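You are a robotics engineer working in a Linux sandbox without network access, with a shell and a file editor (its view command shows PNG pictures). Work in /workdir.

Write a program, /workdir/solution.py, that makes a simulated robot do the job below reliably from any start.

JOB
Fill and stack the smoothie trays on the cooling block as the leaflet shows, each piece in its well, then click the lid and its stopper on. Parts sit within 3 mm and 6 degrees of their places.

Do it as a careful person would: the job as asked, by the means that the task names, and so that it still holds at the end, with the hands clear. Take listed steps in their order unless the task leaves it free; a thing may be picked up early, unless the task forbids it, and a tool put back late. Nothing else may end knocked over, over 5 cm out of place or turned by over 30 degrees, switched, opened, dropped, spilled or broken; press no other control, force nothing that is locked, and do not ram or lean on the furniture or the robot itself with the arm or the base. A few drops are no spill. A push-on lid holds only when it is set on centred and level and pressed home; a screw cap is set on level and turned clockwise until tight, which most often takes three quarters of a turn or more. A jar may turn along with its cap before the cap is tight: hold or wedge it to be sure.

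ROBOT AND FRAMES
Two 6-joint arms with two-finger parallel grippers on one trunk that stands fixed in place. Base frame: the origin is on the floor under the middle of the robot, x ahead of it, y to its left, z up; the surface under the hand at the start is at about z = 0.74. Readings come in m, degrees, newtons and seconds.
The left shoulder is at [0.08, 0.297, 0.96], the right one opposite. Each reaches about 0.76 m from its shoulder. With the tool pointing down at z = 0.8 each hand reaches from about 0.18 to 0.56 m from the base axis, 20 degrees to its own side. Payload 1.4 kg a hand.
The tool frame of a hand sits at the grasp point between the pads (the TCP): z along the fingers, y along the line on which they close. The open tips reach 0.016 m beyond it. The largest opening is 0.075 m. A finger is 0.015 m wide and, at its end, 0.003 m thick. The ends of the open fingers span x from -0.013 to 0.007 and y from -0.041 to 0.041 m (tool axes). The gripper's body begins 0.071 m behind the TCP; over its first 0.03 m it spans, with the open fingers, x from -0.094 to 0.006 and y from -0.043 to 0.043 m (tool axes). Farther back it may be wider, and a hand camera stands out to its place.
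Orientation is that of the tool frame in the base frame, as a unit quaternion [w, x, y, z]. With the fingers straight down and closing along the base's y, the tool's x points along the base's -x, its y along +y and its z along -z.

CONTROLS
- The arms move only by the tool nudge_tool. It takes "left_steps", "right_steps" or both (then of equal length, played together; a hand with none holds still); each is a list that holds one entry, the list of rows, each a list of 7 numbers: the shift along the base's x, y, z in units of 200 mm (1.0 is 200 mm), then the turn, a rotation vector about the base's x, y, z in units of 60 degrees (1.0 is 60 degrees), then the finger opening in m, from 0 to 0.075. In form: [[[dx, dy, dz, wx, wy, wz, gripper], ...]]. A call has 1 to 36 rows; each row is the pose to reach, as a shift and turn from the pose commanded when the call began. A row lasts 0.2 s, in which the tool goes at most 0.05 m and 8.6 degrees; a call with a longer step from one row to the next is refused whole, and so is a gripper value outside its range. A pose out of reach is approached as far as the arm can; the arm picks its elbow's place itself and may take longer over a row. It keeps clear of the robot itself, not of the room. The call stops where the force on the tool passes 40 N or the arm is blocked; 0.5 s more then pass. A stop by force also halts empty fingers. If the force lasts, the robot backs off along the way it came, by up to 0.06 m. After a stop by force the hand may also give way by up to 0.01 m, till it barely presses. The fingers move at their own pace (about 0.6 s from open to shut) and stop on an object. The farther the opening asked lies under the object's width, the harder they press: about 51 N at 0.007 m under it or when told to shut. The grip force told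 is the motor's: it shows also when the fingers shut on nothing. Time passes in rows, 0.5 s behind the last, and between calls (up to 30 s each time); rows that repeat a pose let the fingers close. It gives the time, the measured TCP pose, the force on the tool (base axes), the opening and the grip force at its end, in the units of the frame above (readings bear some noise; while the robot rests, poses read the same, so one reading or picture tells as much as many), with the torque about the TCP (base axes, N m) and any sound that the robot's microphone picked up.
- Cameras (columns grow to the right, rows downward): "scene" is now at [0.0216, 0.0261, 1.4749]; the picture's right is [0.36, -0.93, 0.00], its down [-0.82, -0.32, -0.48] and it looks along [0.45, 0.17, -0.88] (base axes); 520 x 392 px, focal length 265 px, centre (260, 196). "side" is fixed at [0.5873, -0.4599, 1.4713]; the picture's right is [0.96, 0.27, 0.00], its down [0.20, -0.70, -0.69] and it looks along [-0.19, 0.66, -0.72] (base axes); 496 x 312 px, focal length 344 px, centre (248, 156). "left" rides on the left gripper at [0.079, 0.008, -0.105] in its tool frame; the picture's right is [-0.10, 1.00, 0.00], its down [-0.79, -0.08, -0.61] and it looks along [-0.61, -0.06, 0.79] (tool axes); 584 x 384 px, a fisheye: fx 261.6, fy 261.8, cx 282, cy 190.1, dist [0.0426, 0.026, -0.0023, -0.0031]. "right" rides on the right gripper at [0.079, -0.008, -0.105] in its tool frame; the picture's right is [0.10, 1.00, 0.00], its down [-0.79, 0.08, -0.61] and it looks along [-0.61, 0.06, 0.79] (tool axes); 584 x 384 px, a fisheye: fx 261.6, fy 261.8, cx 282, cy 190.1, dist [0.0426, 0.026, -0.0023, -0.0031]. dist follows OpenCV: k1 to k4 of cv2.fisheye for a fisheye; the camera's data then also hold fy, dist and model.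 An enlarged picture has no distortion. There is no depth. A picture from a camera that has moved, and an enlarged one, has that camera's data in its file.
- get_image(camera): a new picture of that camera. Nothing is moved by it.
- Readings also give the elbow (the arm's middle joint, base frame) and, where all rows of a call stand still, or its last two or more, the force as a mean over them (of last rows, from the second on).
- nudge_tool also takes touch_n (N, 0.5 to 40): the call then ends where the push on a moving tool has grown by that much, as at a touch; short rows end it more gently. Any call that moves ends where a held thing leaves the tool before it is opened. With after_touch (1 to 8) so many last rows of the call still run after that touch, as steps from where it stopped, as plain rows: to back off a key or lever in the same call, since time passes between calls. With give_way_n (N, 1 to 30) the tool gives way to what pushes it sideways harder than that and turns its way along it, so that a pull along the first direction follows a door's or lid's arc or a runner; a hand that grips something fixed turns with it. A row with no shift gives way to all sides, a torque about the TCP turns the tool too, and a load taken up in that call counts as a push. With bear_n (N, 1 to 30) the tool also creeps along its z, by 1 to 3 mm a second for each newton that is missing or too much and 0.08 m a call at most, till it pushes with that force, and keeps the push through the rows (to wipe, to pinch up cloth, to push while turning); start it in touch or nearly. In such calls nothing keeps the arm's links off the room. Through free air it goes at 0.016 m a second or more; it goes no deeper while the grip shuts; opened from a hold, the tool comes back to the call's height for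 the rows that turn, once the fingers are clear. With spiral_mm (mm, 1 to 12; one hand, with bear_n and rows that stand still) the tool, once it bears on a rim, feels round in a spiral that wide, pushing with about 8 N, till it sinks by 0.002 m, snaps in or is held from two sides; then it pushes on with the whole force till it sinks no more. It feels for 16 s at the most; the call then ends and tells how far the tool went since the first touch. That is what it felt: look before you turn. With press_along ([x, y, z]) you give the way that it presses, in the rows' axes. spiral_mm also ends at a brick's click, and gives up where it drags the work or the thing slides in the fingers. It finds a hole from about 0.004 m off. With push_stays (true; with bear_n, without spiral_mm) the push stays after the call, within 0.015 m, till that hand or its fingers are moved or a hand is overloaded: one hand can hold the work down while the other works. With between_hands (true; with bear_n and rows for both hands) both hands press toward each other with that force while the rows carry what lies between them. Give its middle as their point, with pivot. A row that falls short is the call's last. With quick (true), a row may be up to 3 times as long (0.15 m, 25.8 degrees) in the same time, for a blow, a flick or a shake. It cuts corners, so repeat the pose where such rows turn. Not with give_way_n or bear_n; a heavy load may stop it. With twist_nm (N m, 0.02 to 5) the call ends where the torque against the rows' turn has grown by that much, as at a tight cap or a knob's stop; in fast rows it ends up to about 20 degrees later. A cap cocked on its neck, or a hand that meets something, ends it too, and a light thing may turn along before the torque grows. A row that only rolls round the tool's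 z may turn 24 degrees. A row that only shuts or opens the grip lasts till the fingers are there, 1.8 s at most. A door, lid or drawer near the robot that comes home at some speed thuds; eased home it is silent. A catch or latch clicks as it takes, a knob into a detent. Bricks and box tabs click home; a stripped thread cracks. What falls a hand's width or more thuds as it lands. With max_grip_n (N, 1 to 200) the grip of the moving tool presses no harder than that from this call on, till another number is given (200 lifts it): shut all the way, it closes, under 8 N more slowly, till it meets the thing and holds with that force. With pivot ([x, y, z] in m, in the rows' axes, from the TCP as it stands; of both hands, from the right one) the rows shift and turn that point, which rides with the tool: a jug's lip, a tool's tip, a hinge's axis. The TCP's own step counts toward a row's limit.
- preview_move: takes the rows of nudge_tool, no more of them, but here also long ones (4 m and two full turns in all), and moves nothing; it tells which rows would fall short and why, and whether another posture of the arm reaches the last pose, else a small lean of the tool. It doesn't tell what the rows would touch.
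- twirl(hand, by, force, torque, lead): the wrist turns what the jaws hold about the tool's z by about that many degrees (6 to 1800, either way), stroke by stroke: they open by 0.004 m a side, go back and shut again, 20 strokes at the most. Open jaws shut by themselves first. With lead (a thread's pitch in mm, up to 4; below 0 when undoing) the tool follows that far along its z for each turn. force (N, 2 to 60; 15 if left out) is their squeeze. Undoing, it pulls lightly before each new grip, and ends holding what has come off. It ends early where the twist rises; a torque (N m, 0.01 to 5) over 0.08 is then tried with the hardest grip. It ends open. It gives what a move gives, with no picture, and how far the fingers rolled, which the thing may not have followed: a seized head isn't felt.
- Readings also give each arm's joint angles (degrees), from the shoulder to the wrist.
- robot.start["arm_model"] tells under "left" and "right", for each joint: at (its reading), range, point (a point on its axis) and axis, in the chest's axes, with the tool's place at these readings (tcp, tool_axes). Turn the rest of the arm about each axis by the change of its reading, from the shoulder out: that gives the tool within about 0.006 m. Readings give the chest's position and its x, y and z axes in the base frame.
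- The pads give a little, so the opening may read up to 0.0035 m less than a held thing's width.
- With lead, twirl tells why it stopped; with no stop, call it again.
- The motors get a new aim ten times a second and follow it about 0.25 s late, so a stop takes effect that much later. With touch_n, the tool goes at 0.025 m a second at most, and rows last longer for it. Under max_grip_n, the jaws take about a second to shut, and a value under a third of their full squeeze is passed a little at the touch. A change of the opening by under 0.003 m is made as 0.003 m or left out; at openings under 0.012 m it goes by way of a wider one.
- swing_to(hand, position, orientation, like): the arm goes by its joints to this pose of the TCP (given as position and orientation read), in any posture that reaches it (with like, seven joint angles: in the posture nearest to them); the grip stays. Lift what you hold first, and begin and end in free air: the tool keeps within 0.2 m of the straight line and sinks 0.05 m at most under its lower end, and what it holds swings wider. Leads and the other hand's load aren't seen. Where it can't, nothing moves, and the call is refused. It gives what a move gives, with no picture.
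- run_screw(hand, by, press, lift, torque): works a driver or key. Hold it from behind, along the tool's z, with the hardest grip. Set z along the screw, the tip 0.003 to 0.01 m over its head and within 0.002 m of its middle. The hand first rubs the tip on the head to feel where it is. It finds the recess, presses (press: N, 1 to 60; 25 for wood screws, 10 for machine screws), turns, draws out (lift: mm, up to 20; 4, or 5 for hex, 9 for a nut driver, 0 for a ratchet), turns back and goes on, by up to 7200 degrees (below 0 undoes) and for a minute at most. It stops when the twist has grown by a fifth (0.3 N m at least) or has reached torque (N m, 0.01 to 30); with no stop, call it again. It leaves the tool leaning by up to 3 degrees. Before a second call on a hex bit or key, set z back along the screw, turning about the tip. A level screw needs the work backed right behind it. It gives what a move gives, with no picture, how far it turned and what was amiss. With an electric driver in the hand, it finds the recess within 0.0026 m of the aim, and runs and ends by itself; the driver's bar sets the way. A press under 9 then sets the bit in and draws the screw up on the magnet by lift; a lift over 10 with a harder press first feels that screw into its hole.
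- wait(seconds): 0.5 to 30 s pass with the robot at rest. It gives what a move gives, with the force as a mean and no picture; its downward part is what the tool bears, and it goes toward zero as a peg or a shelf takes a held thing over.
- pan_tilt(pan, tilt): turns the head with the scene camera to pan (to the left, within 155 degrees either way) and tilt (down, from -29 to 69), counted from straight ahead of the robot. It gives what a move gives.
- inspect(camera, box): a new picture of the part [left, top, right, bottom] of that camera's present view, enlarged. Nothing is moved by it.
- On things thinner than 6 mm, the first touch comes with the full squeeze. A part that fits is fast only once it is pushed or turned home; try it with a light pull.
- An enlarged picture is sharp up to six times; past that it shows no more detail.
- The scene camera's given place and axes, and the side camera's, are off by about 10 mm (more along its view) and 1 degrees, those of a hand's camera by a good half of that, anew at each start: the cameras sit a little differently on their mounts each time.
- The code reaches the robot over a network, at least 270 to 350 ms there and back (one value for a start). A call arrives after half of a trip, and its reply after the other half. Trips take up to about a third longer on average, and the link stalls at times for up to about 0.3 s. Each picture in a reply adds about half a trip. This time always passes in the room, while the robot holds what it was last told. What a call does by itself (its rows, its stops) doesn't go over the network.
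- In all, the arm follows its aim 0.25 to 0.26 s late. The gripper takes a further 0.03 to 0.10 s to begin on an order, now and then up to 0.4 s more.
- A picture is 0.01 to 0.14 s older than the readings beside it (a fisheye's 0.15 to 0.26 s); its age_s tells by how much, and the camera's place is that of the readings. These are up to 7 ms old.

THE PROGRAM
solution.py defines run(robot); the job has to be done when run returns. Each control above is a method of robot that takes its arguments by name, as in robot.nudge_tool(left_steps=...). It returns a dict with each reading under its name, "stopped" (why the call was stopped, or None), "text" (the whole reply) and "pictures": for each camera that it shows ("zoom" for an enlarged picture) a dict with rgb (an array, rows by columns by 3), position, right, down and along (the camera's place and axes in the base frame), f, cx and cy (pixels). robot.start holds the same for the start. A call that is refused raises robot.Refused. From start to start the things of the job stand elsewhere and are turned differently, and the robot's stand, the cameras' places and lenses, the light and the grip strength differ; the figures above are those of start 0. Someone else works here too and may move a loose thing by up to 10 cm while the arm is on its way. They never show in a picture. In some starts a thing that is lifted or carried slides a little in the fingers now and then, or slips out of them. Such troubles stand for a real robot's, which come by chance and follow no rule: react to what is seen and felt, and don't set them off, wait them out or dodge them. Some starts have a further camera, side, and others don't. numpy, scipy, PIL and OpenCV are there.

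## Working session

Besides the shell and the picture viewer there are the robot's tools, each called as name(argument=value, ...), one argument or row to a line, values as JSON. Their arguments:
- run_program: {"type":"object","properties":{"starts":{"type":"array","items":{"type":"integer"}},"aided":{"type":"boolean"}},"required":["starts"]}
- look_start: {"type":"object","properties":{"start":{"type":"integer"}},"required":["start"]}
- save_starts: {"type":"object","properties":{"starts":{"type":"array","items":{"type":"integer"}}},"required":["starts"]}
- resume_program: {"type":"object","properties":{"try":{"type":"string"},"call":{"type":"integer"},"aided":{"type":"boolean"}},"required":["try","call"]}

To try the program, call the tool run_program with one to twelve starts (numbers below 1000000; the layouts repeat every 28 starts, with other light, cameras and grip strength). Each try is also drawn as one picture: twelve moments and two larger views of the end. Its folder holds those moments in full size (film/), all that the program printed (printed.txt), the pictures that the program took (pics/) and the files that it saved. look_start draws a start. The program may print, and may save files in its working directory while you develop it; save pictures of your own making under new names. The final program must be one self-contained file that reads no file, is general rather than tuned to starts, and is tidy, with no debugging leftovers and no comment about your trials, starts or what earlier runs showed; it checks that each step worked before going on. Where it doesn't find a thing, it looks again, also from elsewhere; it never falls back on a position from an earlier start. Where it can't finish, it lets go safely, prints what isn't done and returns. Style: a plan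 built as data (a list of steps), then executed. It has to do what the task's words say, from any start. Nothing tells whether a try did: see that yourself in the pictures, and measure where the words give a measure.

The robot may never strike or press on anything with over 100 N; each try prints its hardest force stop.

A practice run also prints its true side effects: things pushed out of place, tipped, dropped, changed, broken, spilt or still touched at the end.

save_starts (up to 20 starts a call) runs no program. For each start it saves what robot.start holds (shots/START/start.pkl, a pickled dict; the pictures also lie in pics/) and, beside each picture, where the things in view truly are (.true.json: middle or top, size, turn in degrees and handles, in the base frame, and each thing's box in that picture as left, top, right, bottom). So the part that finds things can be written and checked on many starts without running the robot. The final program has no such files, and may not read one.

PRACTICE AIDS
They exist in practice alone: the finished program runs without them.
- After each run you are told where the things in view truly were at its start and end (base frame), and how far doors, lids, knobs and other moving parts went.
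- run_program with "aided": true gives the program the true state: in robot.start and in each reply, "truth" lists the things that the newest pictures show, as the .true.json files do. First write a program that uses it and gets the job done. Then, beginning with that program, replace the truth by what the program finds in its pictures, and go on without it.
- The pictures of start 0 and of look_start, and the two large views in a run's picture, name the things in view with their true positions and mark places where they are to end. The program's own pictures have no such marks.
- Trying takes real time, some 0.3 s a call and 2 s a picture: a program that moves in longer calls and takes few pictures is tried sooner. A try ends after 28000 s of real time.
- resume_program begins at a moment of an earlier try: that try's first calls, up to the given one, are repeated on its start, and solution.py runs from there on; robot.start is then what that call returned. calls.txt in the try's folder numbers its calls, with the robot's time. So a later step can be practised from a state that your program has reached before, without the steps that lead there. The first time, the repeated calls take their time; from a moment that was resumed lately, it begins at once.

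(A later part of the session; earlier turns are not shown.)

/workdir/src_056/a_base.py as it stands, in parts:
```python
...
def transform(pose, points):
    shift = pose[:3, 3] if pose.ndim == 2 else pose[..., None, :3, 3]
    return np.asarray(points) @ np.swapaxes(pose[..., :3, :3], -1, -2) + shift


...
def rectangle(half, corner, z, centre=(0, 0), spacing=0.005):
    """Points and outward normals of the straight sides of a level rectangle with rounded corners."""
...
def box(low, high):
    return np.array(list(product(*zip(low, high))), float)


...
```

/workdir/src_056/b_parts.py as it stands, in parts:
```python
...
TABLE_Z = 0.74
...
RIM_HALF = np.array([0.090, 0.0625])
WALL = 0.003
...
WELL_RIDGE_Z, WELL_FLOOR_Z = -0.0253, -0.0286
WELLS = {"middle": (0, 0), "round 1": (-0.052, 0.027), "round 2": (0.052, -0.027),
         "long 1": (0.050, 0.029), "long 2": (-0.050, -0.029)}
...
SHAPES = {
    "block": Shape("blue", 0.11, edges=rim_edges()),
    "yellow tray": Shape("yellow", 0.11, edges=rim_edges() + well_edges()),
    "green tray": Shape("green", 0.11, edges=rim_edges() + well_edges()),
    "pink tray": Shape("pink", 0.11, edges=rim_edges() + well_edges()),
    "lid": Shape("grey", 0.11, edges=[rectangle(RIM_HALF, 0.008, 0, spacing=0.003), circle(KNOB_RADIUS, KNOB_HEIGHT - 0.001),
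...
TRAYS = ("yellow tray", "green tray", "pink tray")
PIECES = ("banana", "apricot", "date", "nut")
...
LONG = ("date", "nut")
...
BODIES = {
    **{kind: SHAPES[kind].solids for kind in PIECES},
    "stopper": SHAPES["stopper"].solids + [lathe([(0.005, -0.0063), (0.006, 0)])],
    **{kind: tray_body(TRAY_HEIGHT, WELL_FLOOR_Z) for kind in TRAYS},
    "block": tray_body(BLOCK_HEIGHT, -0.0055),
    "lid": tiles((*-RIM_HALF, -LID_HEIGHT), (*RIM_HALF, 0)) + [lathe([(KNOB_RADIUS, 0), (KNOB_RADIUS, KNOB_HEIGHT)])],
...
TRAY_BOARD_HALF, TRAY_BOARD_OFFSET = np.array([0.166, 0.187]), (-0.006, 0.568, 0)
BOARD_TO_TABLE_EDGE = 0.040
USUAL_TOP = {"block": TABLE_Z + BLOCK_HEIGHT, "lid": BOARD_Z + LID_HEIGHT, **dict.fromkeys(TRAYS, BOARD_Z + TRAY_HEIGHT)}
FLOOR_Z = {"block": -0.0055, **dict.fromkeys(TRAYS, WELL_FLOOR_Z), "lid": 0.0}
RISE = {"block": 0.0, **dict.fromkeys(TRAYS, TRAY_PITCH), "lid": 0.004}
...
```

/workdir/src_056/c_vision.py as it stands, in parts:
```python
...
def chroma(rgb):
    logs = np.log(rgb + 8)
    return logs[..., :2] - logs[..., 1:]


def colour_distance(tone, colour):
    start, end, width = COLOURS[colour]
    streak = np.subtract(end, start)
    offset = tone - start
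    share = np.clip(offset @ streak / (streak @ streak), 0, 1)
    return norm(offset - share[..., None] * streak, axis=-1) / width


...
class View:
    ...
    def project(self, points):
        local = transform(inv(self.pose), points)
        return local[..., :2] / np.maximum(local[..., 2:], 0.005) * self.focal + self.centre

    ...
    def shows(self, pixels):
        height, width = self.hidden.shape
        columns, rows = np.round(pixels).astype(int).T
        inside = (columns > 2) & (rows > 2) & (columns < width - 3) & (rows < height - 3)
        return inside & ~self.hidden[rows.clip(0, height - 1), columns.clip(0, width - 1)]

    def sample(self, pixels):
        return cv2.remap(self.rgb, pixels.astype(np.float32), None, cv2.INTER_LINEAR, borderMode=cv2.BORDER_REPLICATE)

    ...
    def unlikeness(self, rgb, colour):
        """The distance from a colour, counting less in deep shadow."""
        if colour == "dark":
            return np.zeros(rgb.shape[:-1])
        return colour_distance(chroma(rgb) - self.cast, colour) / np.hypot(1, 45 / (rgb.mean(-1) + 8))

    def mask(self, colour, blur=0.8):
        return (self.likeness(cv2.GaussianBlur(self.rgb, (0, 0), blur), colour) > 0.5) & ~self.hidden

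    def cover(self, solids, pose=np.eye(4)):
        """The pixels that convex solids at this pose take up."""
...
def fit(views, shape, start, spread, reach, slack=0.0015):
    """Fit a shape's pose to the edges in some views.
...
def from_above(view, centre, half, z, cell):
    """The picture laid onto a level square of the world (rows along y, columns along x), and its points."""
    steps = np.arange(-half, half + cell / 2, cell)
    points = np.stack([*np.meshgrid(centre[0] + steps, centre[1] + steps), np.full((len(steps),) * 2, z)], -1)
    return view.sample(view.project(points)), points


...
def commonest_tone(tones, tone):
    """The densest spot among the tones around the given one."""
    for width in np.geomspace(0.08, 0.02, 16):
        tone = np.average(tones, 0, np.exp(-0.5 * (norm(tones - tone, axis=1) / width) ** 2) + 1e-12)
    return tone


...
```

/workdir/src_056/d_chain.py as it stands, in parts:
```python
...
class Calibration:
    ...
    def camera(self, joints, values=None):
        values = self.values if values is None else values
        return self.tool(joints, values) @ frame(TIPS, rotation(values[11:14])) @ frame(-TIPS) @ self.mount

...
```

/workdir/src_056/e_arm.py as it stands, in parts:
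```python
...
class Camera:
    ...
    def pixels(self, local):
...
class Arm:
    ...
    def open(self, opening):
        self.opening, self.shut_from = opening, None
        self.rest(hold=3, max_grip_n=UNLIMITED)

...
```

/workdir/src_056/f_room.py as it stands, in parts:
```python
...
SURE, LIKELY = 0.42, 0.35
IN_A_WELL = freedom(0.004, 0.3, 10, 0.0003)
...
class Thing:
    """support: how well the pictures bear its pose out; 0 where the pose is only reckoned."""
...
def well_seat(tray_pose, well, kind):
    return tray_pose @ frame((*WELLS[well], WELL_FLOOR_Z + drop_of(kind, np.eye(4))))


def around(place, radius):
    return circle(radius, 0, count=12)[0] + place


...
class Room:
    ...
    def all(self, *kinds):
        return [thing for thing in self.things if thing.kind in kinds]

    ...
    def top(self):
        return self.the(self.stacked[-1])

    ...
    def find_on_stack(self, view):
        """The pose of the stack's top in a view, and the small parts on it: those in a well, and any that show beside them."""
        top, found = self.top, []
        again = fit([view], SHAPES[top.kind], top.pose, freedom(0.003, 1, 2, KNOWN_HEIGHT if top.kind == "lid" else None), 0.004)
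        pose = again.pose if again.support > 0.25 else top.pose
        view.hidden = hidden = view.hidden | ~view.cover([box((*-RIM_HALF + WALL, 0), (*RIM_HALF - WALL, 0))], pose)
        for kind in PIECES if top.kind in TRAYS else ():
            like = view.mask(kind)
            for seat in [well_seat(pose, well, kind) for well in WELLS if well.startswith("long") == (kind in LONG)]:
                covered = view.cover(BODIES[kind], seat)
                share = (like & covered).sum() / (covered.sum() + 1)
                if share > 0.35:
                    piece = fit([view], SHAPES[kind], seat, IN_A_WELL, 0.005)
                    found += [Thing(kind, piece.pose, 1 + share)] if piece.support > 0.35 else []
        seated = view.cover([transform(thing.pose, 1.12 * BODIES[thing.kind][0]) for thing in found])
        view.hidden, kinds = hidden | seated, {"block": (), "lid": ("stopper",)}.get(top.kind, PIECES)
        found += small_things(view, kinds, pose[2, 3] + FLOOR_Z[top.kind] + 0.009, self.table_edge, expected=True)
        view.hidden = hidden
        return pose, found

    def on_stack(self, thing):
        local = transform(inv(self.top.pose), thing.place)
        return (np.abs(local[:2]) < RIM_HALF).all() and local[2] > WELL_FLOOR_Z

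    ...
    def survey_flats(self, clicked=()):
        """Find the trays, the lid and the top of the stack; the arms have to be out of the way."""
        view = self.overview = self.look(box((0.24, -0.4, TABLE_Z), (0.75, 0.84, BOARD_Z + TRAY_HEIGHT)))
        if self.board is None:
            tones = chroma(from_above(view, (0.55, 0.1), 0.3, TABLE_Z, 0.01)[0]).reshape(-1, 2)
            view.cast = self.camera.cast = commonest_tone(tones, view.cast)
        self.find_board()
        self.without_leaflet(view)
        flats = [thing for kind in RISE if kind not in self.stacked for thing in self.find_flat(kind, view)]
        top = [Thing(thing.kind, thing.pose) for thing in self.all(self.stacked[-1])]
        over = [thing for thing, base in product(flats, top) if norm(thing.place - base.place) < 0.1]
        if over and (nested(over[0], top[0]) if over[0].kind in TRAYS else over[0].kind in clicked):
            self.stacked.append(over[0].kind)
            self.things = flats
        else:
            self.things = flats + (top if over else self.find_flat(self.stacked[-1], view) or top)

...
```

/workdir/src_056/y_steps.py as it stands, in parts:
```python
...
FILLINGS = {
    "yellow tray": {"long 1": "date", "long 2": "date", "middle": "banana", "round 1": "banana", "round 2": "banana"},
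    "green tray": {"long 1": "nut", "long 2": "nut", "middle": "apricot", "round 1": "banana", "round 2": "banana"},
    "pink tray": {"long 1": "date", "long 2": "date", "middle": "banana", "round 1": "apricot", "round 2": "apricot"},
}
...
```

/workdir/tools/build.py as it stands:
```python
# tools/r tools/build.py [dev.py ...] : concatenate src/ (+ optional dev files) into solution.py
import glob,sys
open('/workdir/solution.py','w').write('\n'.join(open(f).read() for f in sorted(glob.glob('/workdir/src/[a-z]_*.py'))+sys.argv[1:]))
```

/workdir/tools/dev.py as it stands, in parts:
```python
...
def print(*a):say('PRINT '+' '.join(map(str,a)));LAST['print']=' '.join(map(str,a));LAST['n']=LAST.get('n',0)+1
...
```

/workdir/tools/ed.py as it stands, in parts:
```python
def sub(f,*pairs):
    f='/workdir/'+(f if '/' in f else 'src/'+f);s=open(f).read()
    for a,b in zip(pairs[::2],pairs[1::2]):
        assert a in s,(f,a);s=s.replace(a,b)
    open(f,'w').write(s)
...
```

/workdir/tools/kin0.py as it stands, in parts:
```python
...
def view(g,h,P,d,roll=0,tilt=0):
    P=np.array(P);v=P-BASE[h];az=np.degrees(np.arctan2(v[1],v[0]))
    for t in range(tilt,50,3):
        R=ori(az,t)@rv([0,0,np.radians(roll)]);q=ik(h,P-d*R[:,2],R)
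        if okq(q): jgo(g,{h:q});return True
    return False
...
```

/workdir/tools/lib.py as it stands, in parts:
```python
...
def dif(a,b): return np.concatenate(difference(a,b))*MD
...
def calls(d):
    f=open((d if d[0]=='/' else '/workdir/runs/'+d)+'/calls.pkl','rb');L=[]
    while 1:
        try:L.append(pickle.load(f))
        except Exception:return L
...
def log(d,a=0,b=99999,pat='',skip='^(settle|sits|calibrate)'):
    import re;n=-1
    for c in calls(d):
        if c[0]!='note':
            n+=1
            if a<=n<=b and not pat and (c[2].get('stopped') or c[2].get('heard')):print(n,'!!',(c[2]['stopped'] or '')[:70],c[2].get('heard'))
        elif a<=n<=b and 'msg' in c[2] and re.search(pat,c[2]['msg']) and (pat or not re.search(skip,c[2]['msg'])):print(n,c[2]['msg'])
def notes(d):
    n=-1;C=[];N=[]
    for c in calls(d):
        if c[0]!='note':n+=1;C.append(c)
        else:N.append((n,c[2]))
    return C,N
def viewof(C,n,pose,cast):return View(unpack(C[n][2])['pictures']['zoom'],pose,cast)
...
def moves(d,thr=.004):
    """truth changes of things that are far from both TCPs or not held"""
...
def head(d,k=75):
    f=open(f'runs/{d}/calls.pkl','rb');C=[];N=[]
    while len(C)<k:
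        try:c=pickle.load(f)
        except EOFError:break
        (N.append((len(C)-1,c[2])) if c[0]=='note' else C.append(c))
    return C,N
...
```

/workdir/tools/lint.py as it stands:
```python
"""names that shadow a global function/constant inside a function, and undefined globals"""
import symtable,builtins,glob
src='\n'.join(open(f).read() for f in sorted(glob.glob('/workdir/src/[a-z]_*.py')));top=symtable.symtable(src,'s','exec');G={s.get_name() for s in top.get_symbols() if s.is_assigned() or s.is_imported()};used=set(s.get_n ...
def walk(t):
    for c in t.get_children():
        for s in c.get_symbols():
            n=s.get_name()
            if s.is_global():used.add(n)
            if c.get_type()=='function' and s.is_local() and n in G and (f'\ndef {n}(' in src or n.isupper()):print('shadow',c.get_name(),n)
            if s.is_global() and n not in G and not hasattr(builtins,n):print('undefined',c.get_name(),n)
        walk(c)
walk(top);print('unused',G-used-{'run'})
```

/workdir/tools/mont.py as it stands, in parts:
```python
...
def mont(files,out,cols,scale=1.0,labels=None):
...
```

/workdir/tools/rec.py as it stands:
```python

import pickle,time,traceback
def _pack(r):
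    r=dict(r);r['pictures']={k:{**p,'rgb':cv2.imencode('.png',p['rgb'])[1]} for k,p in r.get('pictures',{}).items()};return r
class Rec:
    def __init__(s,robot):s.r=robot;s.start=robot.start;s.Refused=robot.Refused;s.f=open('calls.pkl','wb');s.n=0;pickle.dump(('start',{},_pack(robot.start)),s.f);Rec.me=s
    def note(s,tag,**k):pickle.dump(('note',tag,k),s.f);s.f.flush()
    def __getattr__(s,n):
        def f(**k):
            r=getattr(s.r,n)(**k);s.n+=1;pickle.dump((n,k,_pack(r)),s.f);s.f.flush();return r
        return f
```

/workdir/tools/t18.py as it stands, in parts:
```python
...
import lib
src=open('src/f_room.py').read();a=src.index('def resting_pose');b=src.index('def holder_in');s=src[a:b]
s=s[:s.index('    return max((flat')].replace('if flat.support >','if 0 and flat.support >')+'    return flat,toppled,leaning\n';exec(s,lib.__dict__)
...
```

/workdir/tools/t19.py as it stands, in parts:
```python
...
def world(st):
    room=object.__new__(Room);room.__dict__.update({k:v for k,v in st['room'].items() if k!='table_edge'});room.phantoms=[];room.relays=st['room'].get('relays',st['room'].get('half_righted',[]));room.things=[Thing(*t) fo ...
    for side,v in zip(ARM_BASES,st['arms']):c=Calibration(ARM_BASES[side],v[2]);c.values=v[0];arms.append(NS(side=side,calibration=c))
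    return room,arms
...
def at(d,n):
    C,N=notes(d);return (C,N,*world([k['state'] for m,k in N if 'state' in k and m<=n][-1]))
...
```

View /workdir/v/a.png

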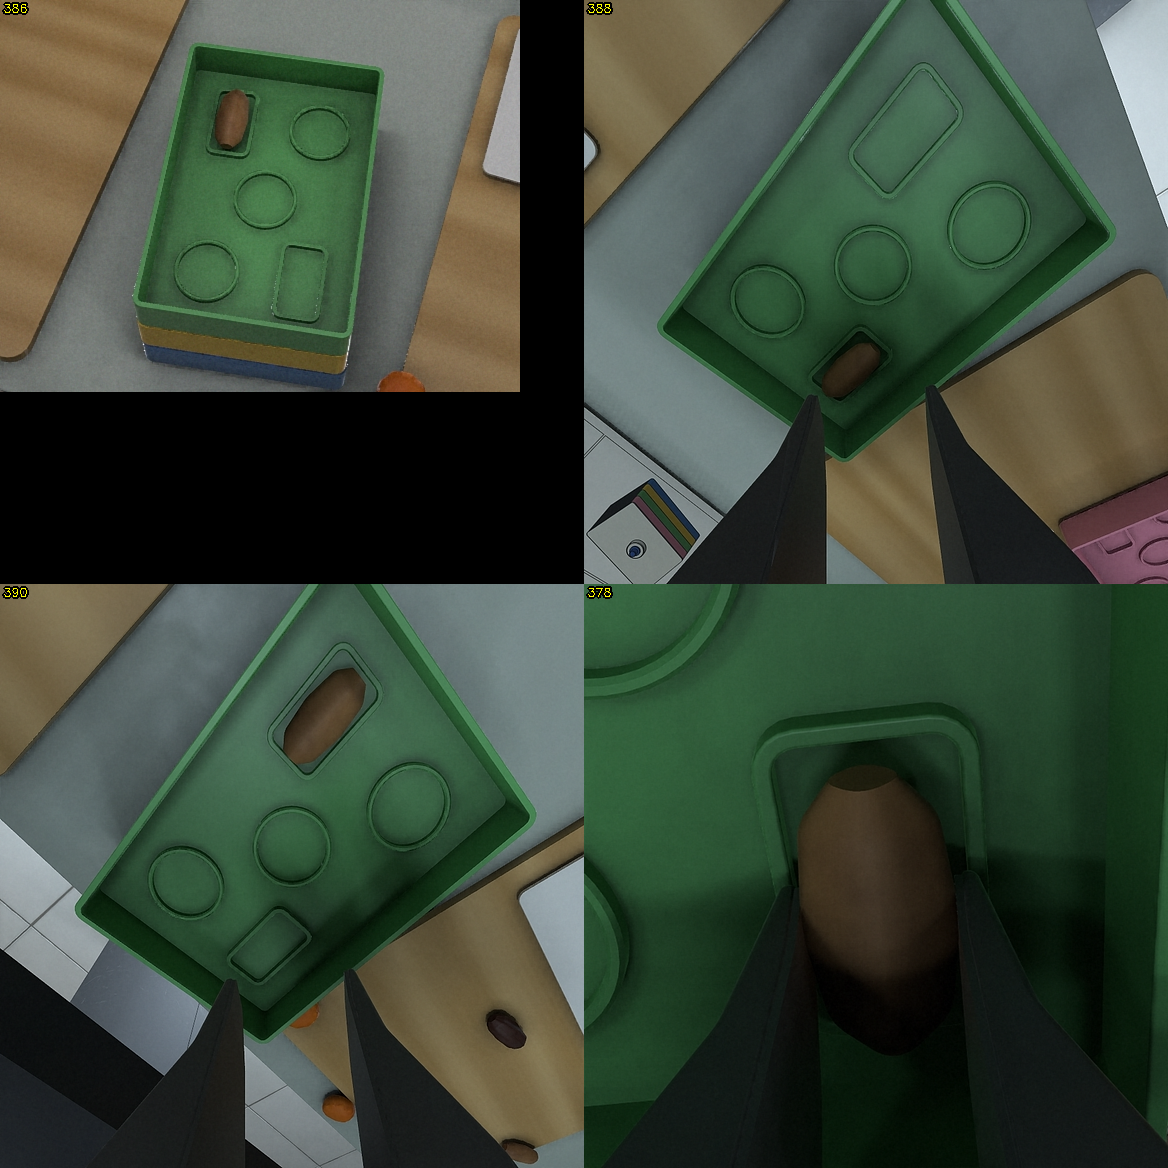

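```bash
cd /workdir && tools/r <<'E'
from t19 import *
d='057_start482'
C,N,room,arms=at(d,386);st=[k['state'] for m,k in N if 'state' in k and m<=386][-1]
print('cast',st['cast'],[a[3] for a in st['arms']])
v=viewof(C,386,room.eye,st['cast']);seat=min((well_seat(room.top.pose,w,'nut') for w in('long 1','long 2')),key=lambda s:-s[0,3])
cov=v.cover(BODIES['nut'],seat);rgb=cv2.GaussianBlur(v.rgb,(0,0),.8)[cov];tone=chroma(rgb)-v.cast
print(np.percentile(tone,[10,25,50,75,90],axis=0).T,np.percentile(colour_distance(tone,'nut'),[10,25,50,75,90]),np.percentile(rgb.mean(1),[10,50,90]),(v.mask('nut')&cov).sum()/cov.sum())
f=fit([v],SHAPES['nut'],seat,IN_A_WELL,.005);print(f.support,dif(f.pose,seat))
print(room.find_on_stack(v)[1])
E
tools/r <<'E'
from t19 import *
import glob
# the tone of seated pieces in all recorded stack views
for d in sorted(glob.glob('runs/057*')):
    C,N=notes(d[5:]);R={};done=set()
    for n,k in N:
        if k.get('who')=='survey' and not k['state']['held']:
            room,arms=world(k['state'])
            if room.top.kind not in TRAYS:continue
            T=C[k['stack_view']][2]['truth'];v=None
            for w,kind in FILLINGS[room.top.kind].items():
                seat=well_seat(room.top.pose,w,kind)
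                if (room.top.kind,w) in done or not any(kind in t['name'] and norm(np.array(t['centre'])-seat[:3,3])<.016 for t in T):continue
                done.add((room.top.kind,w));v=v or viewof(C,k['stack_view'],room.eye,k['state']['cast'])
                hid=~v.cover([box((*-RIM_HALF+WALL,0),(*RIM_HALF-WALL,0))],room.top.pose);cov=v.cover(BODIES[kind],seat)
                tone=chroma(cv2.GaussianBlur(v.rgb,(0,0),.8)[cov&~hid])-v.cast
                R.setdefault(kind,[]).append((np.median(tone,0),(v.mask(kind)&cov&~hid).sum()/cov.sum()))
    print(d[14:],*[f"{k[:3]} {np.mean([r[0] for r in v],0).round(2)} {min(r[1] for r in v):.2f} |" for k,v in sorted(R.items())])
E
```

```text
cast [0.   0.03] [array([-0.08, -0.01]), array([-0.03,  0.03])]
[[0.04 0.22 0.28 0.29 0.3 ]
 [0.3  0.33 0.35 0.38 0.41]] [1.13 1.57 1.93 3.26 7.32] [43.33 66.99 78.73] 0.14676616915422885
0.7332634009123821 [-0.66  0.14 -0.   -0.01  0.01 -1.08]
[]
473 apr [0.64 0.73] 0.76 | ban [0.12 0.27] 0.55 | dat [0.36 0.05] 0.66 | nut [0.31 0.32] 0.58 |
474 apr [0.65 0.7 ] 0.75 | ban [0.12 0.28] 0.54 | dat [0.37 0.06] 0.67 | nut [0.32 0.33] 0.60 |
475 apr [0.62 0.76] 0.72 | ban [0.12 0.28] 0.52 | dat [0.37 0.06] 0.67 | nut [0.31 0.33] 0.55 |
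476 apr [0.61 0.74] 0.73 | ban [0.11 0.27] 0.55 | dat [0.36 0.05] 0.73 | nut [0.32 0.34] 0.67 |
477 apr [0.63 0.71] 0.73 | ban [0.12 0.27] 0.52 | dat [0.35 0.1 ] 0.60 | nut [0.32 0.33] 0.59 |
478 apr [0.62 0.72] 0.73 | ban [0.11 0.26] 0.56 | dat [0.37 0.06] 0.62 | nut [0.31 0.33] 0.60 |
479 apr [0.65 0.72] 0.75 | ban [0.11 0.27] 0.58 | dat [0.37 0.06] 0.73 | nut [0.32 0.33] 0.61 |
480 apr [0.62 0.78] 0.72 | ban [0.11 0.28] 0.54 | dat [0.36 0.06] 0.65 | nut [0.31 0.34] 0.54 |
481 apr [0.62 0.75] 0.76 | ban [0.12 0.28] 0.52 | dat [0.37 0.03] 0.72 | nut [0.31 0.33] 0.66 |
482 ban [0.08 0.27] 0.71 | dat [0.29 0.07] 0.71 | nut [0.28 0.35] 0.15 |
483
484 apr [0.63 0.74] 0.72 | ban [0.11 0.26] 0.56 | dat [0.36 0.06] 0.65 | nut [0.31 0.33] 0.51 |
```

```bash
cd /workdir && tools/r <<'E'
from t19 import *
import glob
ims=[]
for d in sorted(glob.glob('runs/057*')):
    C,N=head(d[5:],60);k=next(k for n,k in N if k.get('who')=='survey');room,arms=world(k['state'])
    n=next(n for n,c in enumerate(C) if c[0]=='inspect' and c[1]['camera']=='scene')
    v=viewof(C,n,room.head,k['state']['cast'])
    rgb=from_above(v,(0.55,0.1),0.3,TABLE_Z,0.01)[0];tones=chroma(rgb).reshape(-1,2)
    v2=viewof(C,k['stack_view'],room.eye,0);ring=np.vstack([rectangle(RIM_HALF+r,0,-.03)[0] for r in(.03,.04)]);u=v2.project(transform(room.top.pose,ring));t2=chroma(v2.sample(u[v2.shows(u)][None])[0])
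    c=k['state']['cast']
    print(d[14:],c.round(3),'share',(norm(tones-c,axis=1)<.025).mean().round(2),'near block',commonest_tone(t2,np.array([-.055,.04])).round(3),rgb.reshape(-1,3)[norm(tones-c,axis=1)<.025].mean(0).round(0))
    if d[14:] in('482','473'):ims+=[v.rgb[...,::-1].astype(np.uint8),cv2.resize(rgb[...,::-1].astype(np.uint8),(392,392),interpolation=0)]
mont(ims,'v/a.png',2,1.0)
E
```

```text
473 [-0.04  0.03] share 0.4 near block [-0.04  0.03] [131. 136. 132.]
474 [-0.07 -0.01] share 0.34 near block [-0.07 -0.01] [122. 131. 133.]
475 [-0.07 -0.03] share 0.26 near block [-0.09 -0.03] [108. 118. 121.]
476 [-0.08  0.  ] share 0.43 near block [-0.08  0.01] [176. 191. 191.]
477 [-0.03  0.04] share 0.41 near block [-0.03  0.04] [134. 138. 133.]
478 [-0.03  0.07] share 0.28 near block [-0.03  0.07] [151. 156. 145.]
479 [-0.04  0.02] share 0.3 near block [-0.04  0.02] [109. 114. 112.]
480 [0.05 0.1 ] share 0.3 near block [0.04 0.1 ] [128. 122. 110.]
481 [-0.03  0.06] share 0.37 near block [-0.03  0.06] [135. 139. 131.]
482 [0.01 0.03] share 0.22 near block [-0.04  0.03] [139. 136. 133.]
483 [-0.02  0.  ] share 0.38 near block [-0.03  0.  ] [191. 196. 196.]
484 [-0.06  0.07] share 0.43 near block [-0.06  0.07] [139. 148. 137.]
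```

View /workdir/v/a.png

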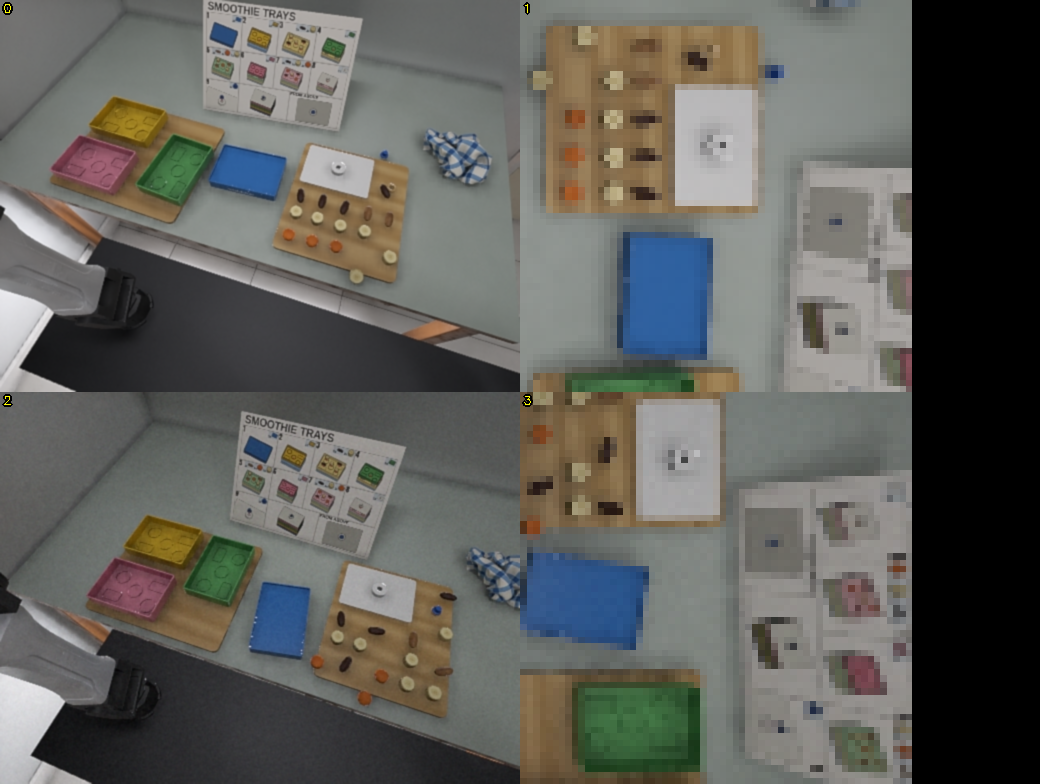

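```bash
cd /workdir && tools/r <<'E'
from t19 import *
import glob
out=[]
for d in sorted(glob.glob('runs/05[5-7]*/calls.pkl')):
    d=d[5:-10];C,N=head(d,60);k=next(k for n,k in N if k.get('who')=='survey');room,arms=world(k['state'])
    n=next(n for n,c in enumerate(C) if c[0]=='inspect' and c[1]['camera']=='scene')
    v=viewof(C,n,room.head,k['state']['cast'])
    pts=np.array(list(product(np.arange(.3,.55,.01),np.arange(-.45,.8,.01),[TABLE_Z])));u=v.project(pts);tones=chroma(v.sample(u[v.shows(u)][None])[0]);c=commonest_tone(tones,np.array([-.055,.04]))
    v2=viewof(C,k['stack_view'],room.eye,0);ring=np.vstack([rectangle(RIM_HALF+r,0,-.03)[0] for r in(.03,.04)]);u=v2.project(transform(room.top.pose,ring));t2=commonest_tone(chroma(v2.sample(u[v2.shows(u)][None])[0]),c)
    out.append(f"{d[9:]}:{(norm(tones-c,axis=1)<.025).mean():.2f} old{norm(k['state']['cast']-t2)*1e3:.0f} new{norm(c-t2)*1e3:.0f}")
print(*out,sep=' | ')
E
cat > tools/t47.py <<'E'
from t19 import *
import glob
R=[]
for d in sorted(glob.glob('runs/057*')):
    C,N=notes(d[5:]);S=[k for n,k in N if k.get('who')=='survey' and not k['state']['held']]
    for k in S[::3]:
        room,arms=world(k['state'])
        if room.top.kind not in TRAYS or any(room.on_stack(t) for t in room.all(*RISE) if t is not room.top):continue
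        cast=k['state']['cast']-np.array([.047,0])*('482' in d)
        for dc in ((0,0),(.04,0),(-.04,0),(0,.04),(0,-.04)):
            v=viewof(C,k['stack_view'],room.eye,cast+dc);v.hidden=~v.cover([box((*-RIM_HALF+WALL,0),(*RIM_HALF-WALL,0))],room.top.pose);M={kind:v.mask(kind) for kind in PIECES}
            for w in WELLS:
                for kind in PIECES:
                    if w.startswith('long')!=(kind in LONG):continue
                    seat=well_seat(room.top.pose,w,kind);cov=v.cover(BODIES[kind],seat)
                    there=[t.kind for t in room.all(*PIECES) if norm(t.place-seat[:3,3])<.012]
                    if '482' in d and room.top.kind[0]=='g':continue
                    f=fit([v],SHAPES[kind],seat,IN_A_WELL,.005)
                    R.append((any(dc),kind,'empty' if not there else 'same' if there[0]==kind else 'other',(M[kind]&cov).sum()/cov.sum(),f.support))
pickle.dump(R,open('/tmp/wells.pkl','wb'))
for off in (False,True):
  for kind in PIECES:
    s=f'{off} {kind:8}'
    for c in('same','other','empty'):
        V=np.array([r[3:] for r in R if r[:3]==(off,kind,c)])
        if len(V):s+=f" | {c} {len(V)} share {np.percentile(V[:,0],[0,50] if c=='same' else [50,100])} sup {np.percentile(V[:,1],[0,50] if c=='same' else [50,100])}"
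    print(s)
E
time tools/r tools/t47.py
```

```text
439:0.37 old3 new3 | 461:0.43 old5 new1 | 462:0.42 old6 new4 | 463:0.30 old5 new0 | 464:0.36 old25 new1 | 465:0.35 old3 new4 | 466:0.34 old11 new1 | 467:0.38 old4 new3 | 468:0.33 old12 new3 | 469:0.33 old5 new5 | 439:0.37 old3 new4 | 461:0.43 old5 new1 | 464:0.36 old25 new1 | 465:0.35 old3 new5 | 466:0.33 old11 new1 | 467:0.38 old4 new3 | 469:0.33 old5 new5 | 470:0.33 old11 new3 | 471:0.31 old4 new1 | 472:0.33 old9 new5 | 473:0.31 old1 new7 | 474:0.34 old2 new3 | 475:0.44 old12 new3 | 476:0.33 old2 new3 | 477:0.31 old3 new4 | 478:0.39 old5 new3 | 479:0.30 old6 new4 | 480:0.41 old7 new1 | 481:0.36 old1 new4 | 482:0.38 old48 new4 | 483:0.38 old4 new1 | 484:0.30 old1 new3
False banana   | same 60 share [0.32 0.63] sup [0.5  0.68] | other 38 share [0.   0.01] sup [0.03 0.12] | empty 172 share [0. 0.] sup [0.01 0.06]
False apricot  | same 38 share [0.7  0.75] sup [0.56 0.63] | other 60 share [0. 0.] sup [0.08 0.19] | empty 172 share [0. 0.] sup [0.01 0.03]
False date     | same 98 share [0.56 0.68] sup [0.42 0.6 ] | other 49 share [0. 0.] sup [0.44 0.57] | empty 33 share [0. 0.] sup [0.01 0.03]
False nut      | same 49 share [0.47 0.63] sup [0.44 0.69] | other 98 share [0.   0.09] sup [0.42 0.79] | empty 33 share [0. 0.] sup [0.01 0.02]
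True banana   | same 240 share [0.01 0.59] sup [0.43 0.66] | other 152 share [0.   0.01] sup [0.03 0.13] | empty 688 share [0.   0.01] sup [0.01 0.07]
True apricot  | same 152 share [0.49 0.75] sup [0.52 0.63] | other 240 share [0. 0.] sup [0.08 0.22] | empty 688 share [0. 0.] sup [0.01 0.03]
True date     | same 392 share [0.38 0.68] sup [0.42 0.6 ] | other 196 share [0.   0.02] sup [0.44 0.63] | empty 132 share [0. 0.] sup [0.01 0.03]
True nut      | same 196 share [0.1  0.59] sup [0.41 0.68] | other 392 share [0.   0.09] sup [0.44 0.81] | empty 132 share [0. 0.] sup [0.01 0.02]
real	1m37.208s
user	1m33.633s
sys	0m1.433s
```

```bash
cd /workdir && tools/r <<'E'
from ed import *
sub('f_room.py','''        for kind in PIECES if top.kind in TRAYS else ():
            like = view.mask(kind)
            for seat in [well_seat(pose, well, kind) for well in WELLS if well.startswith("long") == (kind in LONG)]:
                covered = view.cover(BODIES[kind], seat)
                share = (like & covered).sum() / (covered.sum() + 1)
                if share > 0.35:
                    piece = fit([view], SHAPES[kind], seat, IN_A_WELL, 0.005)
                    found += [Thing(kind, piece.pose, 1 + share)] if piece.support > 0.35 else []
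''','''        for well in WELLS if top.kind in TRAYS else ():
            middle = transform(pose, around((*WELLS[well], WELL_FLOOR_Z + 0.012), 0.005))
            kind = min(PIECES, key=lambda kind: np.median(view.unlikeness(view.sample(view.project(middle)[None]), kind)))
            piece = fit([view], SHAPES[kind], well_seat(pose, well, kind), IN_A_WELL, 0.005)
            if piece.support > LIKELY and well.startswith("long") == (kind in LONG):
                found.append(Thing(kind, piece.pose, 1 + piece.support))
''','''            tones = chroma(from_above(view, (0.55, 0.1), 0.3, TABLE_Z, 0.01)[0]).reshape(-1, 2)
            view.cast = self.camera.cast = commonest_tone(tones, view.cast)
''','''            pixels = view.project(TABLE_FRONT)
            view.cast = self.camera.cast = commonest_tone(chroma(view.sample(pixels[None])[0][view.shows(pixels)]), view.cast)
''')
sub('b_parts.py','''BOARD_TO_TABLE_EDGE = 0.040
''','''BOARD_TO_TABLE_EDGE = 0.040
TABLE_FRONT = np.array(list(product(np.arange(0.3, 0.55, 0.01), np.arange(-0.45, 0.8, 0.01), [TABLE_Z])))
''')
E
cat > tools/t47.py <<'E'
from t19 import *
import glob
from collections import Counter
R=Counter();bad=[]
for d in sorted(glob.glob('runs/057*')):
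    C,N=notes(d[5:]);S=[(n,k) for n,k in N if k.get('who')=='survey' and not k['state']['held']]
    for j,(n,k) in enumerate(S):
        room,arms=world(k['state'])
        if room.top.kind not in TRAYS:continue
        cast=k['state']['cast']-np.array([.047,0])*('482' in d)
        for dc in ((0,0),[(.05,0),(-.05,0),(0,.05),(0,-.05)][j%4]):
            v=viewof(C,k['stack_view'],room.eye,cast+dc);F=room.find_on_stack(v)[1]
            old=sorted(t.kind for t in room.all(*PIECES) if t.support>1);new=sorted(t.kind for t in F if t.support>1);extra=[t.kind for t in F if LIKELY<t.support<=1]
            R[any(dc),old==new]+=1
            if old!=new or extra:bad.append(f"{d[14:]}:{n}{'*'*any(dc)} {''.join(x[0] for x in old)}>{''.join(x[0] for x in new)}+{''.join(x[0] for x in extra)}")
print(R,*bad,sep=' | ')
E
time tools/r tools/t47.py
```

```text
Counter({(False, True): 272, (True, True): 272, (False, False): 10, (True, False): 10}) | 482:386 >n+ | 482:386* >n+ | 482:416 >n+ | 482:416* >n+ | 482:521 >n+ | 482:521* >n+ | 482:627 >n+ | 482:627* >n+ | 482:690 >n+ | 482:690* >n+ | 482:797 >n+ | 482:797* >n+ | 483:973 dd>bdd+ | 483:973* dd>bdd+ | 483:1008 add>abdd+ | 483:1008* add>abdd+ | 483:1038 add>abdd+ | 483:1038* add>abdd+ | 483:1075 aadd>aabdd+ | 483:1075* aadd>aabdd+
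real	1m53.149s
user	1m48.962s
sys	0m1.835s
```

```bash
cd /workdir; tools/r <<'E'
from t19 import *
for d,a,b in (('474',428,462),('477',362,412),('480',105,135),('483',175,200),('483',700,728)):
    print('--',d);log('057_start'+d,a,b,'choose|approach|PRINT|carried|shut|resting|settle|check_hold')
    for m in moves('057_start'+d):
        if a<=int(m.split()[0])<=b+8:print('   mv',m)
E
```

```text
-- 474
434 choose left nut at [359.8 -2.9 758.0] yaw 108 tilt 0.0 cost 3.0 w 0.02 lean 8 on 0.7
438 resting nut sup 0.61 [361.1 -2.4 758.8] yaw 107 tilt 63.2 floors [0.750]
441 resting nut sup 0.52 [358.2 -1.6 759.2] yaw 106 tilt 65.8 floors [0.750]
441 approach left nut at [358.2 -1.6 759.2] yaw 106 tilt 65.8 cost 9.0 w 0.04 lean 21 on None
442 settle 0 calls miss 1.5/2.5 off [-0.8 -0.1 2.1 0.9 0.7 -0.7]
445 settle 3 calls miss 4.3/1.0 off [3.6 -2.1 1.9 -0.7 -1.0 -0.4]
446 PRINT nut in the green tray (long 2): the fingers did not get round the nut
452 choose left nut at [360.0 -3.3 758.0] yaw 107 tilt 0.0 cost 5.0 w 0.02 lean 8 on 0.7
456 resting nut sup 0.61 [360.9 -1.4 758.6] yaw 107 tilt 63.1 floors [0.750]
459 resting nut sup 0.53 [358.1 -1.7 759.3] yaw 106 tilt 66.1 floors [0.750]
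459 approach left nut at [358.1 -1.7 759.3] yaw 106 tilt 66.1 cost 10.5 w 0.04 lean 14 on None
462 settle 2 calls miss 0.9/2.5 off [0.5 -0.4 1.1 0.5 1.2 -0.5]
-- 477
365 choose right nut at [624.7 -123.7 753.0] yaw 98 tilt 0.0 cost 11.3 w 0.04 lean 38 on None
369 resting nut sup 0.69 [624.6 -125.6 751.7] yaw 131 tilt 35.0 floors [0.740 0.750]
372 resting nut sup 0.30 [618.2 -112.1 758.0] yaw 112 tilt 0.0 floors [0.740 0.750]
372 PRINT nut in the green tray (long 2): the nut does not look as it did
379 choose right nut at [624.7 -123.7 753.0] yaw 99 tilt 0.0 cost 11.9 w 0.04 lean 38 on None
383 resting nut sup 0.44 [624.8 -124.3 753.4] yaw 118 tilt 30.8 floors [0.740 0.750]
386 resting nut sup 0.75 [625.8 -123.3 753.2] yaw 132 tilt 35.5 floors [0.740 0.750]
386 approach right nut at [625.8 -123.3 753.2] yaw 132 tilt 35.5 cost 25.7 w 0.04 lean 52 on None
388 settle 1 calls miss 1.0/2.5 off [0.6 0.8 -0.4 -0.3 0.5 1.3]
391 settle 3 calls miss 1.4/1.0 off [0.7 -0.4 1.8 -0.2 -1.1 -1.2]
393 settle 2 calls miss 0.8/1.0 off [0.6 -0.5 0.2 -0.2 -1.2 -1.2]
395 shut gap 0.0 force 12.1
397 PRINT nut in the green tray (long 2): the fingers did not close on the nut
404 choose right nut at [636.7 -119.7 753.0] yaw 155 tilt 0.0 cost 16.2 w 0.0172 lean 40 on None
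408 resting nut sup 0.64 [638.2 -121.5 747.0] yaw 153 tilt 0.2 floors [0.740 0.750]
408 approach right nut at [638.2 -121.5 747.0] yaw 153 tilt 0.2 cost 16.1 w 0.02 lean 38 on None
411 settle 2 calls miss 2.4/2.5 off [0.8 0.8 3.5 0.5 -0.1 -0.2]
-- 480
113 choose left date at [321.7 11.2 753.0] yaw -167 tilt 0.0 cost 3.7 w 0.0199 lean 23 on 2.2
117 resting date sup 0.68 [324.1 11.8 748.5] yaw -167 tilt 0.1 floors [0.740 0.750]
117 approach left date at [324.1 11.8 748.5] yaw -167 tilt 0.1 cost 6.4 w 0.0199 lean 23 on 2.2
119 settle 1 calls miss 1.0/2.5 off [-0.1 -1.0 -0.2 2.2 1.4 1.0]
122 settle 3 calls miss 4.7/1.0 off [2.1 -3.1 4.5 -2.2 -1.7 -0.3]
123 PRINT date in the yellow tray (long 1): the fingers did not get round the date
132 choose left date at [483.7 -85.9 758.0] yaw 178 tilt 0.0 cost 4.4 w 0.0199 lean 30 on 2.2
-- 483
176 resting banana sup 0.67 [402.5 109.0 759.8] yaw 171 tilt 0.3 floors [0.740 0.750]
176 approach left banana at [402.5 109.0 759.8] yaw 171 tilt 0.3 cost 1.6 w 0.0302 lean 7 on 0.9
177 settle 0 calls miss 1.9/2.5 off [-0.5 0.7 2.6 0.8 2.4 -0.0]
180 settle 3 calls miss 1.0/1.0 off [-0.6 0.6 -0.6 0.0 -0.0 -0.2]
180 settle 0 calls miss 1.0/1.0 off [-0.6 0.6 -0.6 0.0 -0.0 -0.2]
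186 shut gap 29.2 force 3.4
188 check_hold banana sup 0.62 d [-1.6 -0.4 0.3 8.6 0.3 -3.3]
190 carried to [507.8 231.3 782.7] yaw 82 tilt 0.0 lean 12
192 check_hold banana sup 0.76 d [-0.3 0.1 0.4 5.6 -1.0 -1.8]
192 PRINT banana in the yellow tray (middle): the banana can't be put down as it is held
197 carried to [360.6 164.0 750.0] yaw 105 tilt 0.0 lean 16
198 check_hold banana sup 0.71 d [-0.2 -0.0 0.3 0.1 0.3 -0.5]
200 settle 1 calls miss 0.4/1.5 off [-0.3 0.3 -0.1 -0.1 0.0 -0.0]
-- 483
706 choose left banana at [408.9 -93.8 760.0] yaw -178 tilt 0.0 cost 2.4 w 0.0302 lean 23 on 1.4
710 resting banana sup 0.64 [406.3 -92.9 759.9] yaw -178 tilt 0.2 floors [0.750]
710 approach left banana at [406.3 -92.9 759.9] yaw -178 tilt 0.2 cost 2.4 w 0.0302 lean 22 on 1.4
712 settle 1 calls miss 0.8/2.5 off [0.7 0.4 0.3 0.8 0.9 0.2]
715 settle 3 calls miss 4.7/1.0 off [2.7 -3.1 3.8 -0.6 -0.4 0.0]
716 PRINT banana in the green tray (round 2): the fingers did not get round the banana
722 choose left banana at [351.0 -147.5 760.0] yaw 168 tilt 0.0 cost 2.6 w 0.0302 lean 22 on 1.4
727 resting banana sup 0.64 [347.6 -145.2 759.4] yaw 170 tilt 0.4 floors [0.750]
727 approach left banana at [347.6 -145.2 759.4] yaw 170 tilt 0.4 cost 2.7 w 0.0302 lean 22 on 1.4
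   mv 736 t=1475 banana round [0.376, -0.14, 0.76]->[0.375, -0.139, 0.779] tilt 2
```

```bash
cd /workdir && tools/r tools/lint.py && cp -r src src_058 && rm -rf runs/055*/calls.pkl && tools/r tools/build.py tools/rec.py tools/dev.py
```

```text
undefined top self
unused {'SIDE'}
```

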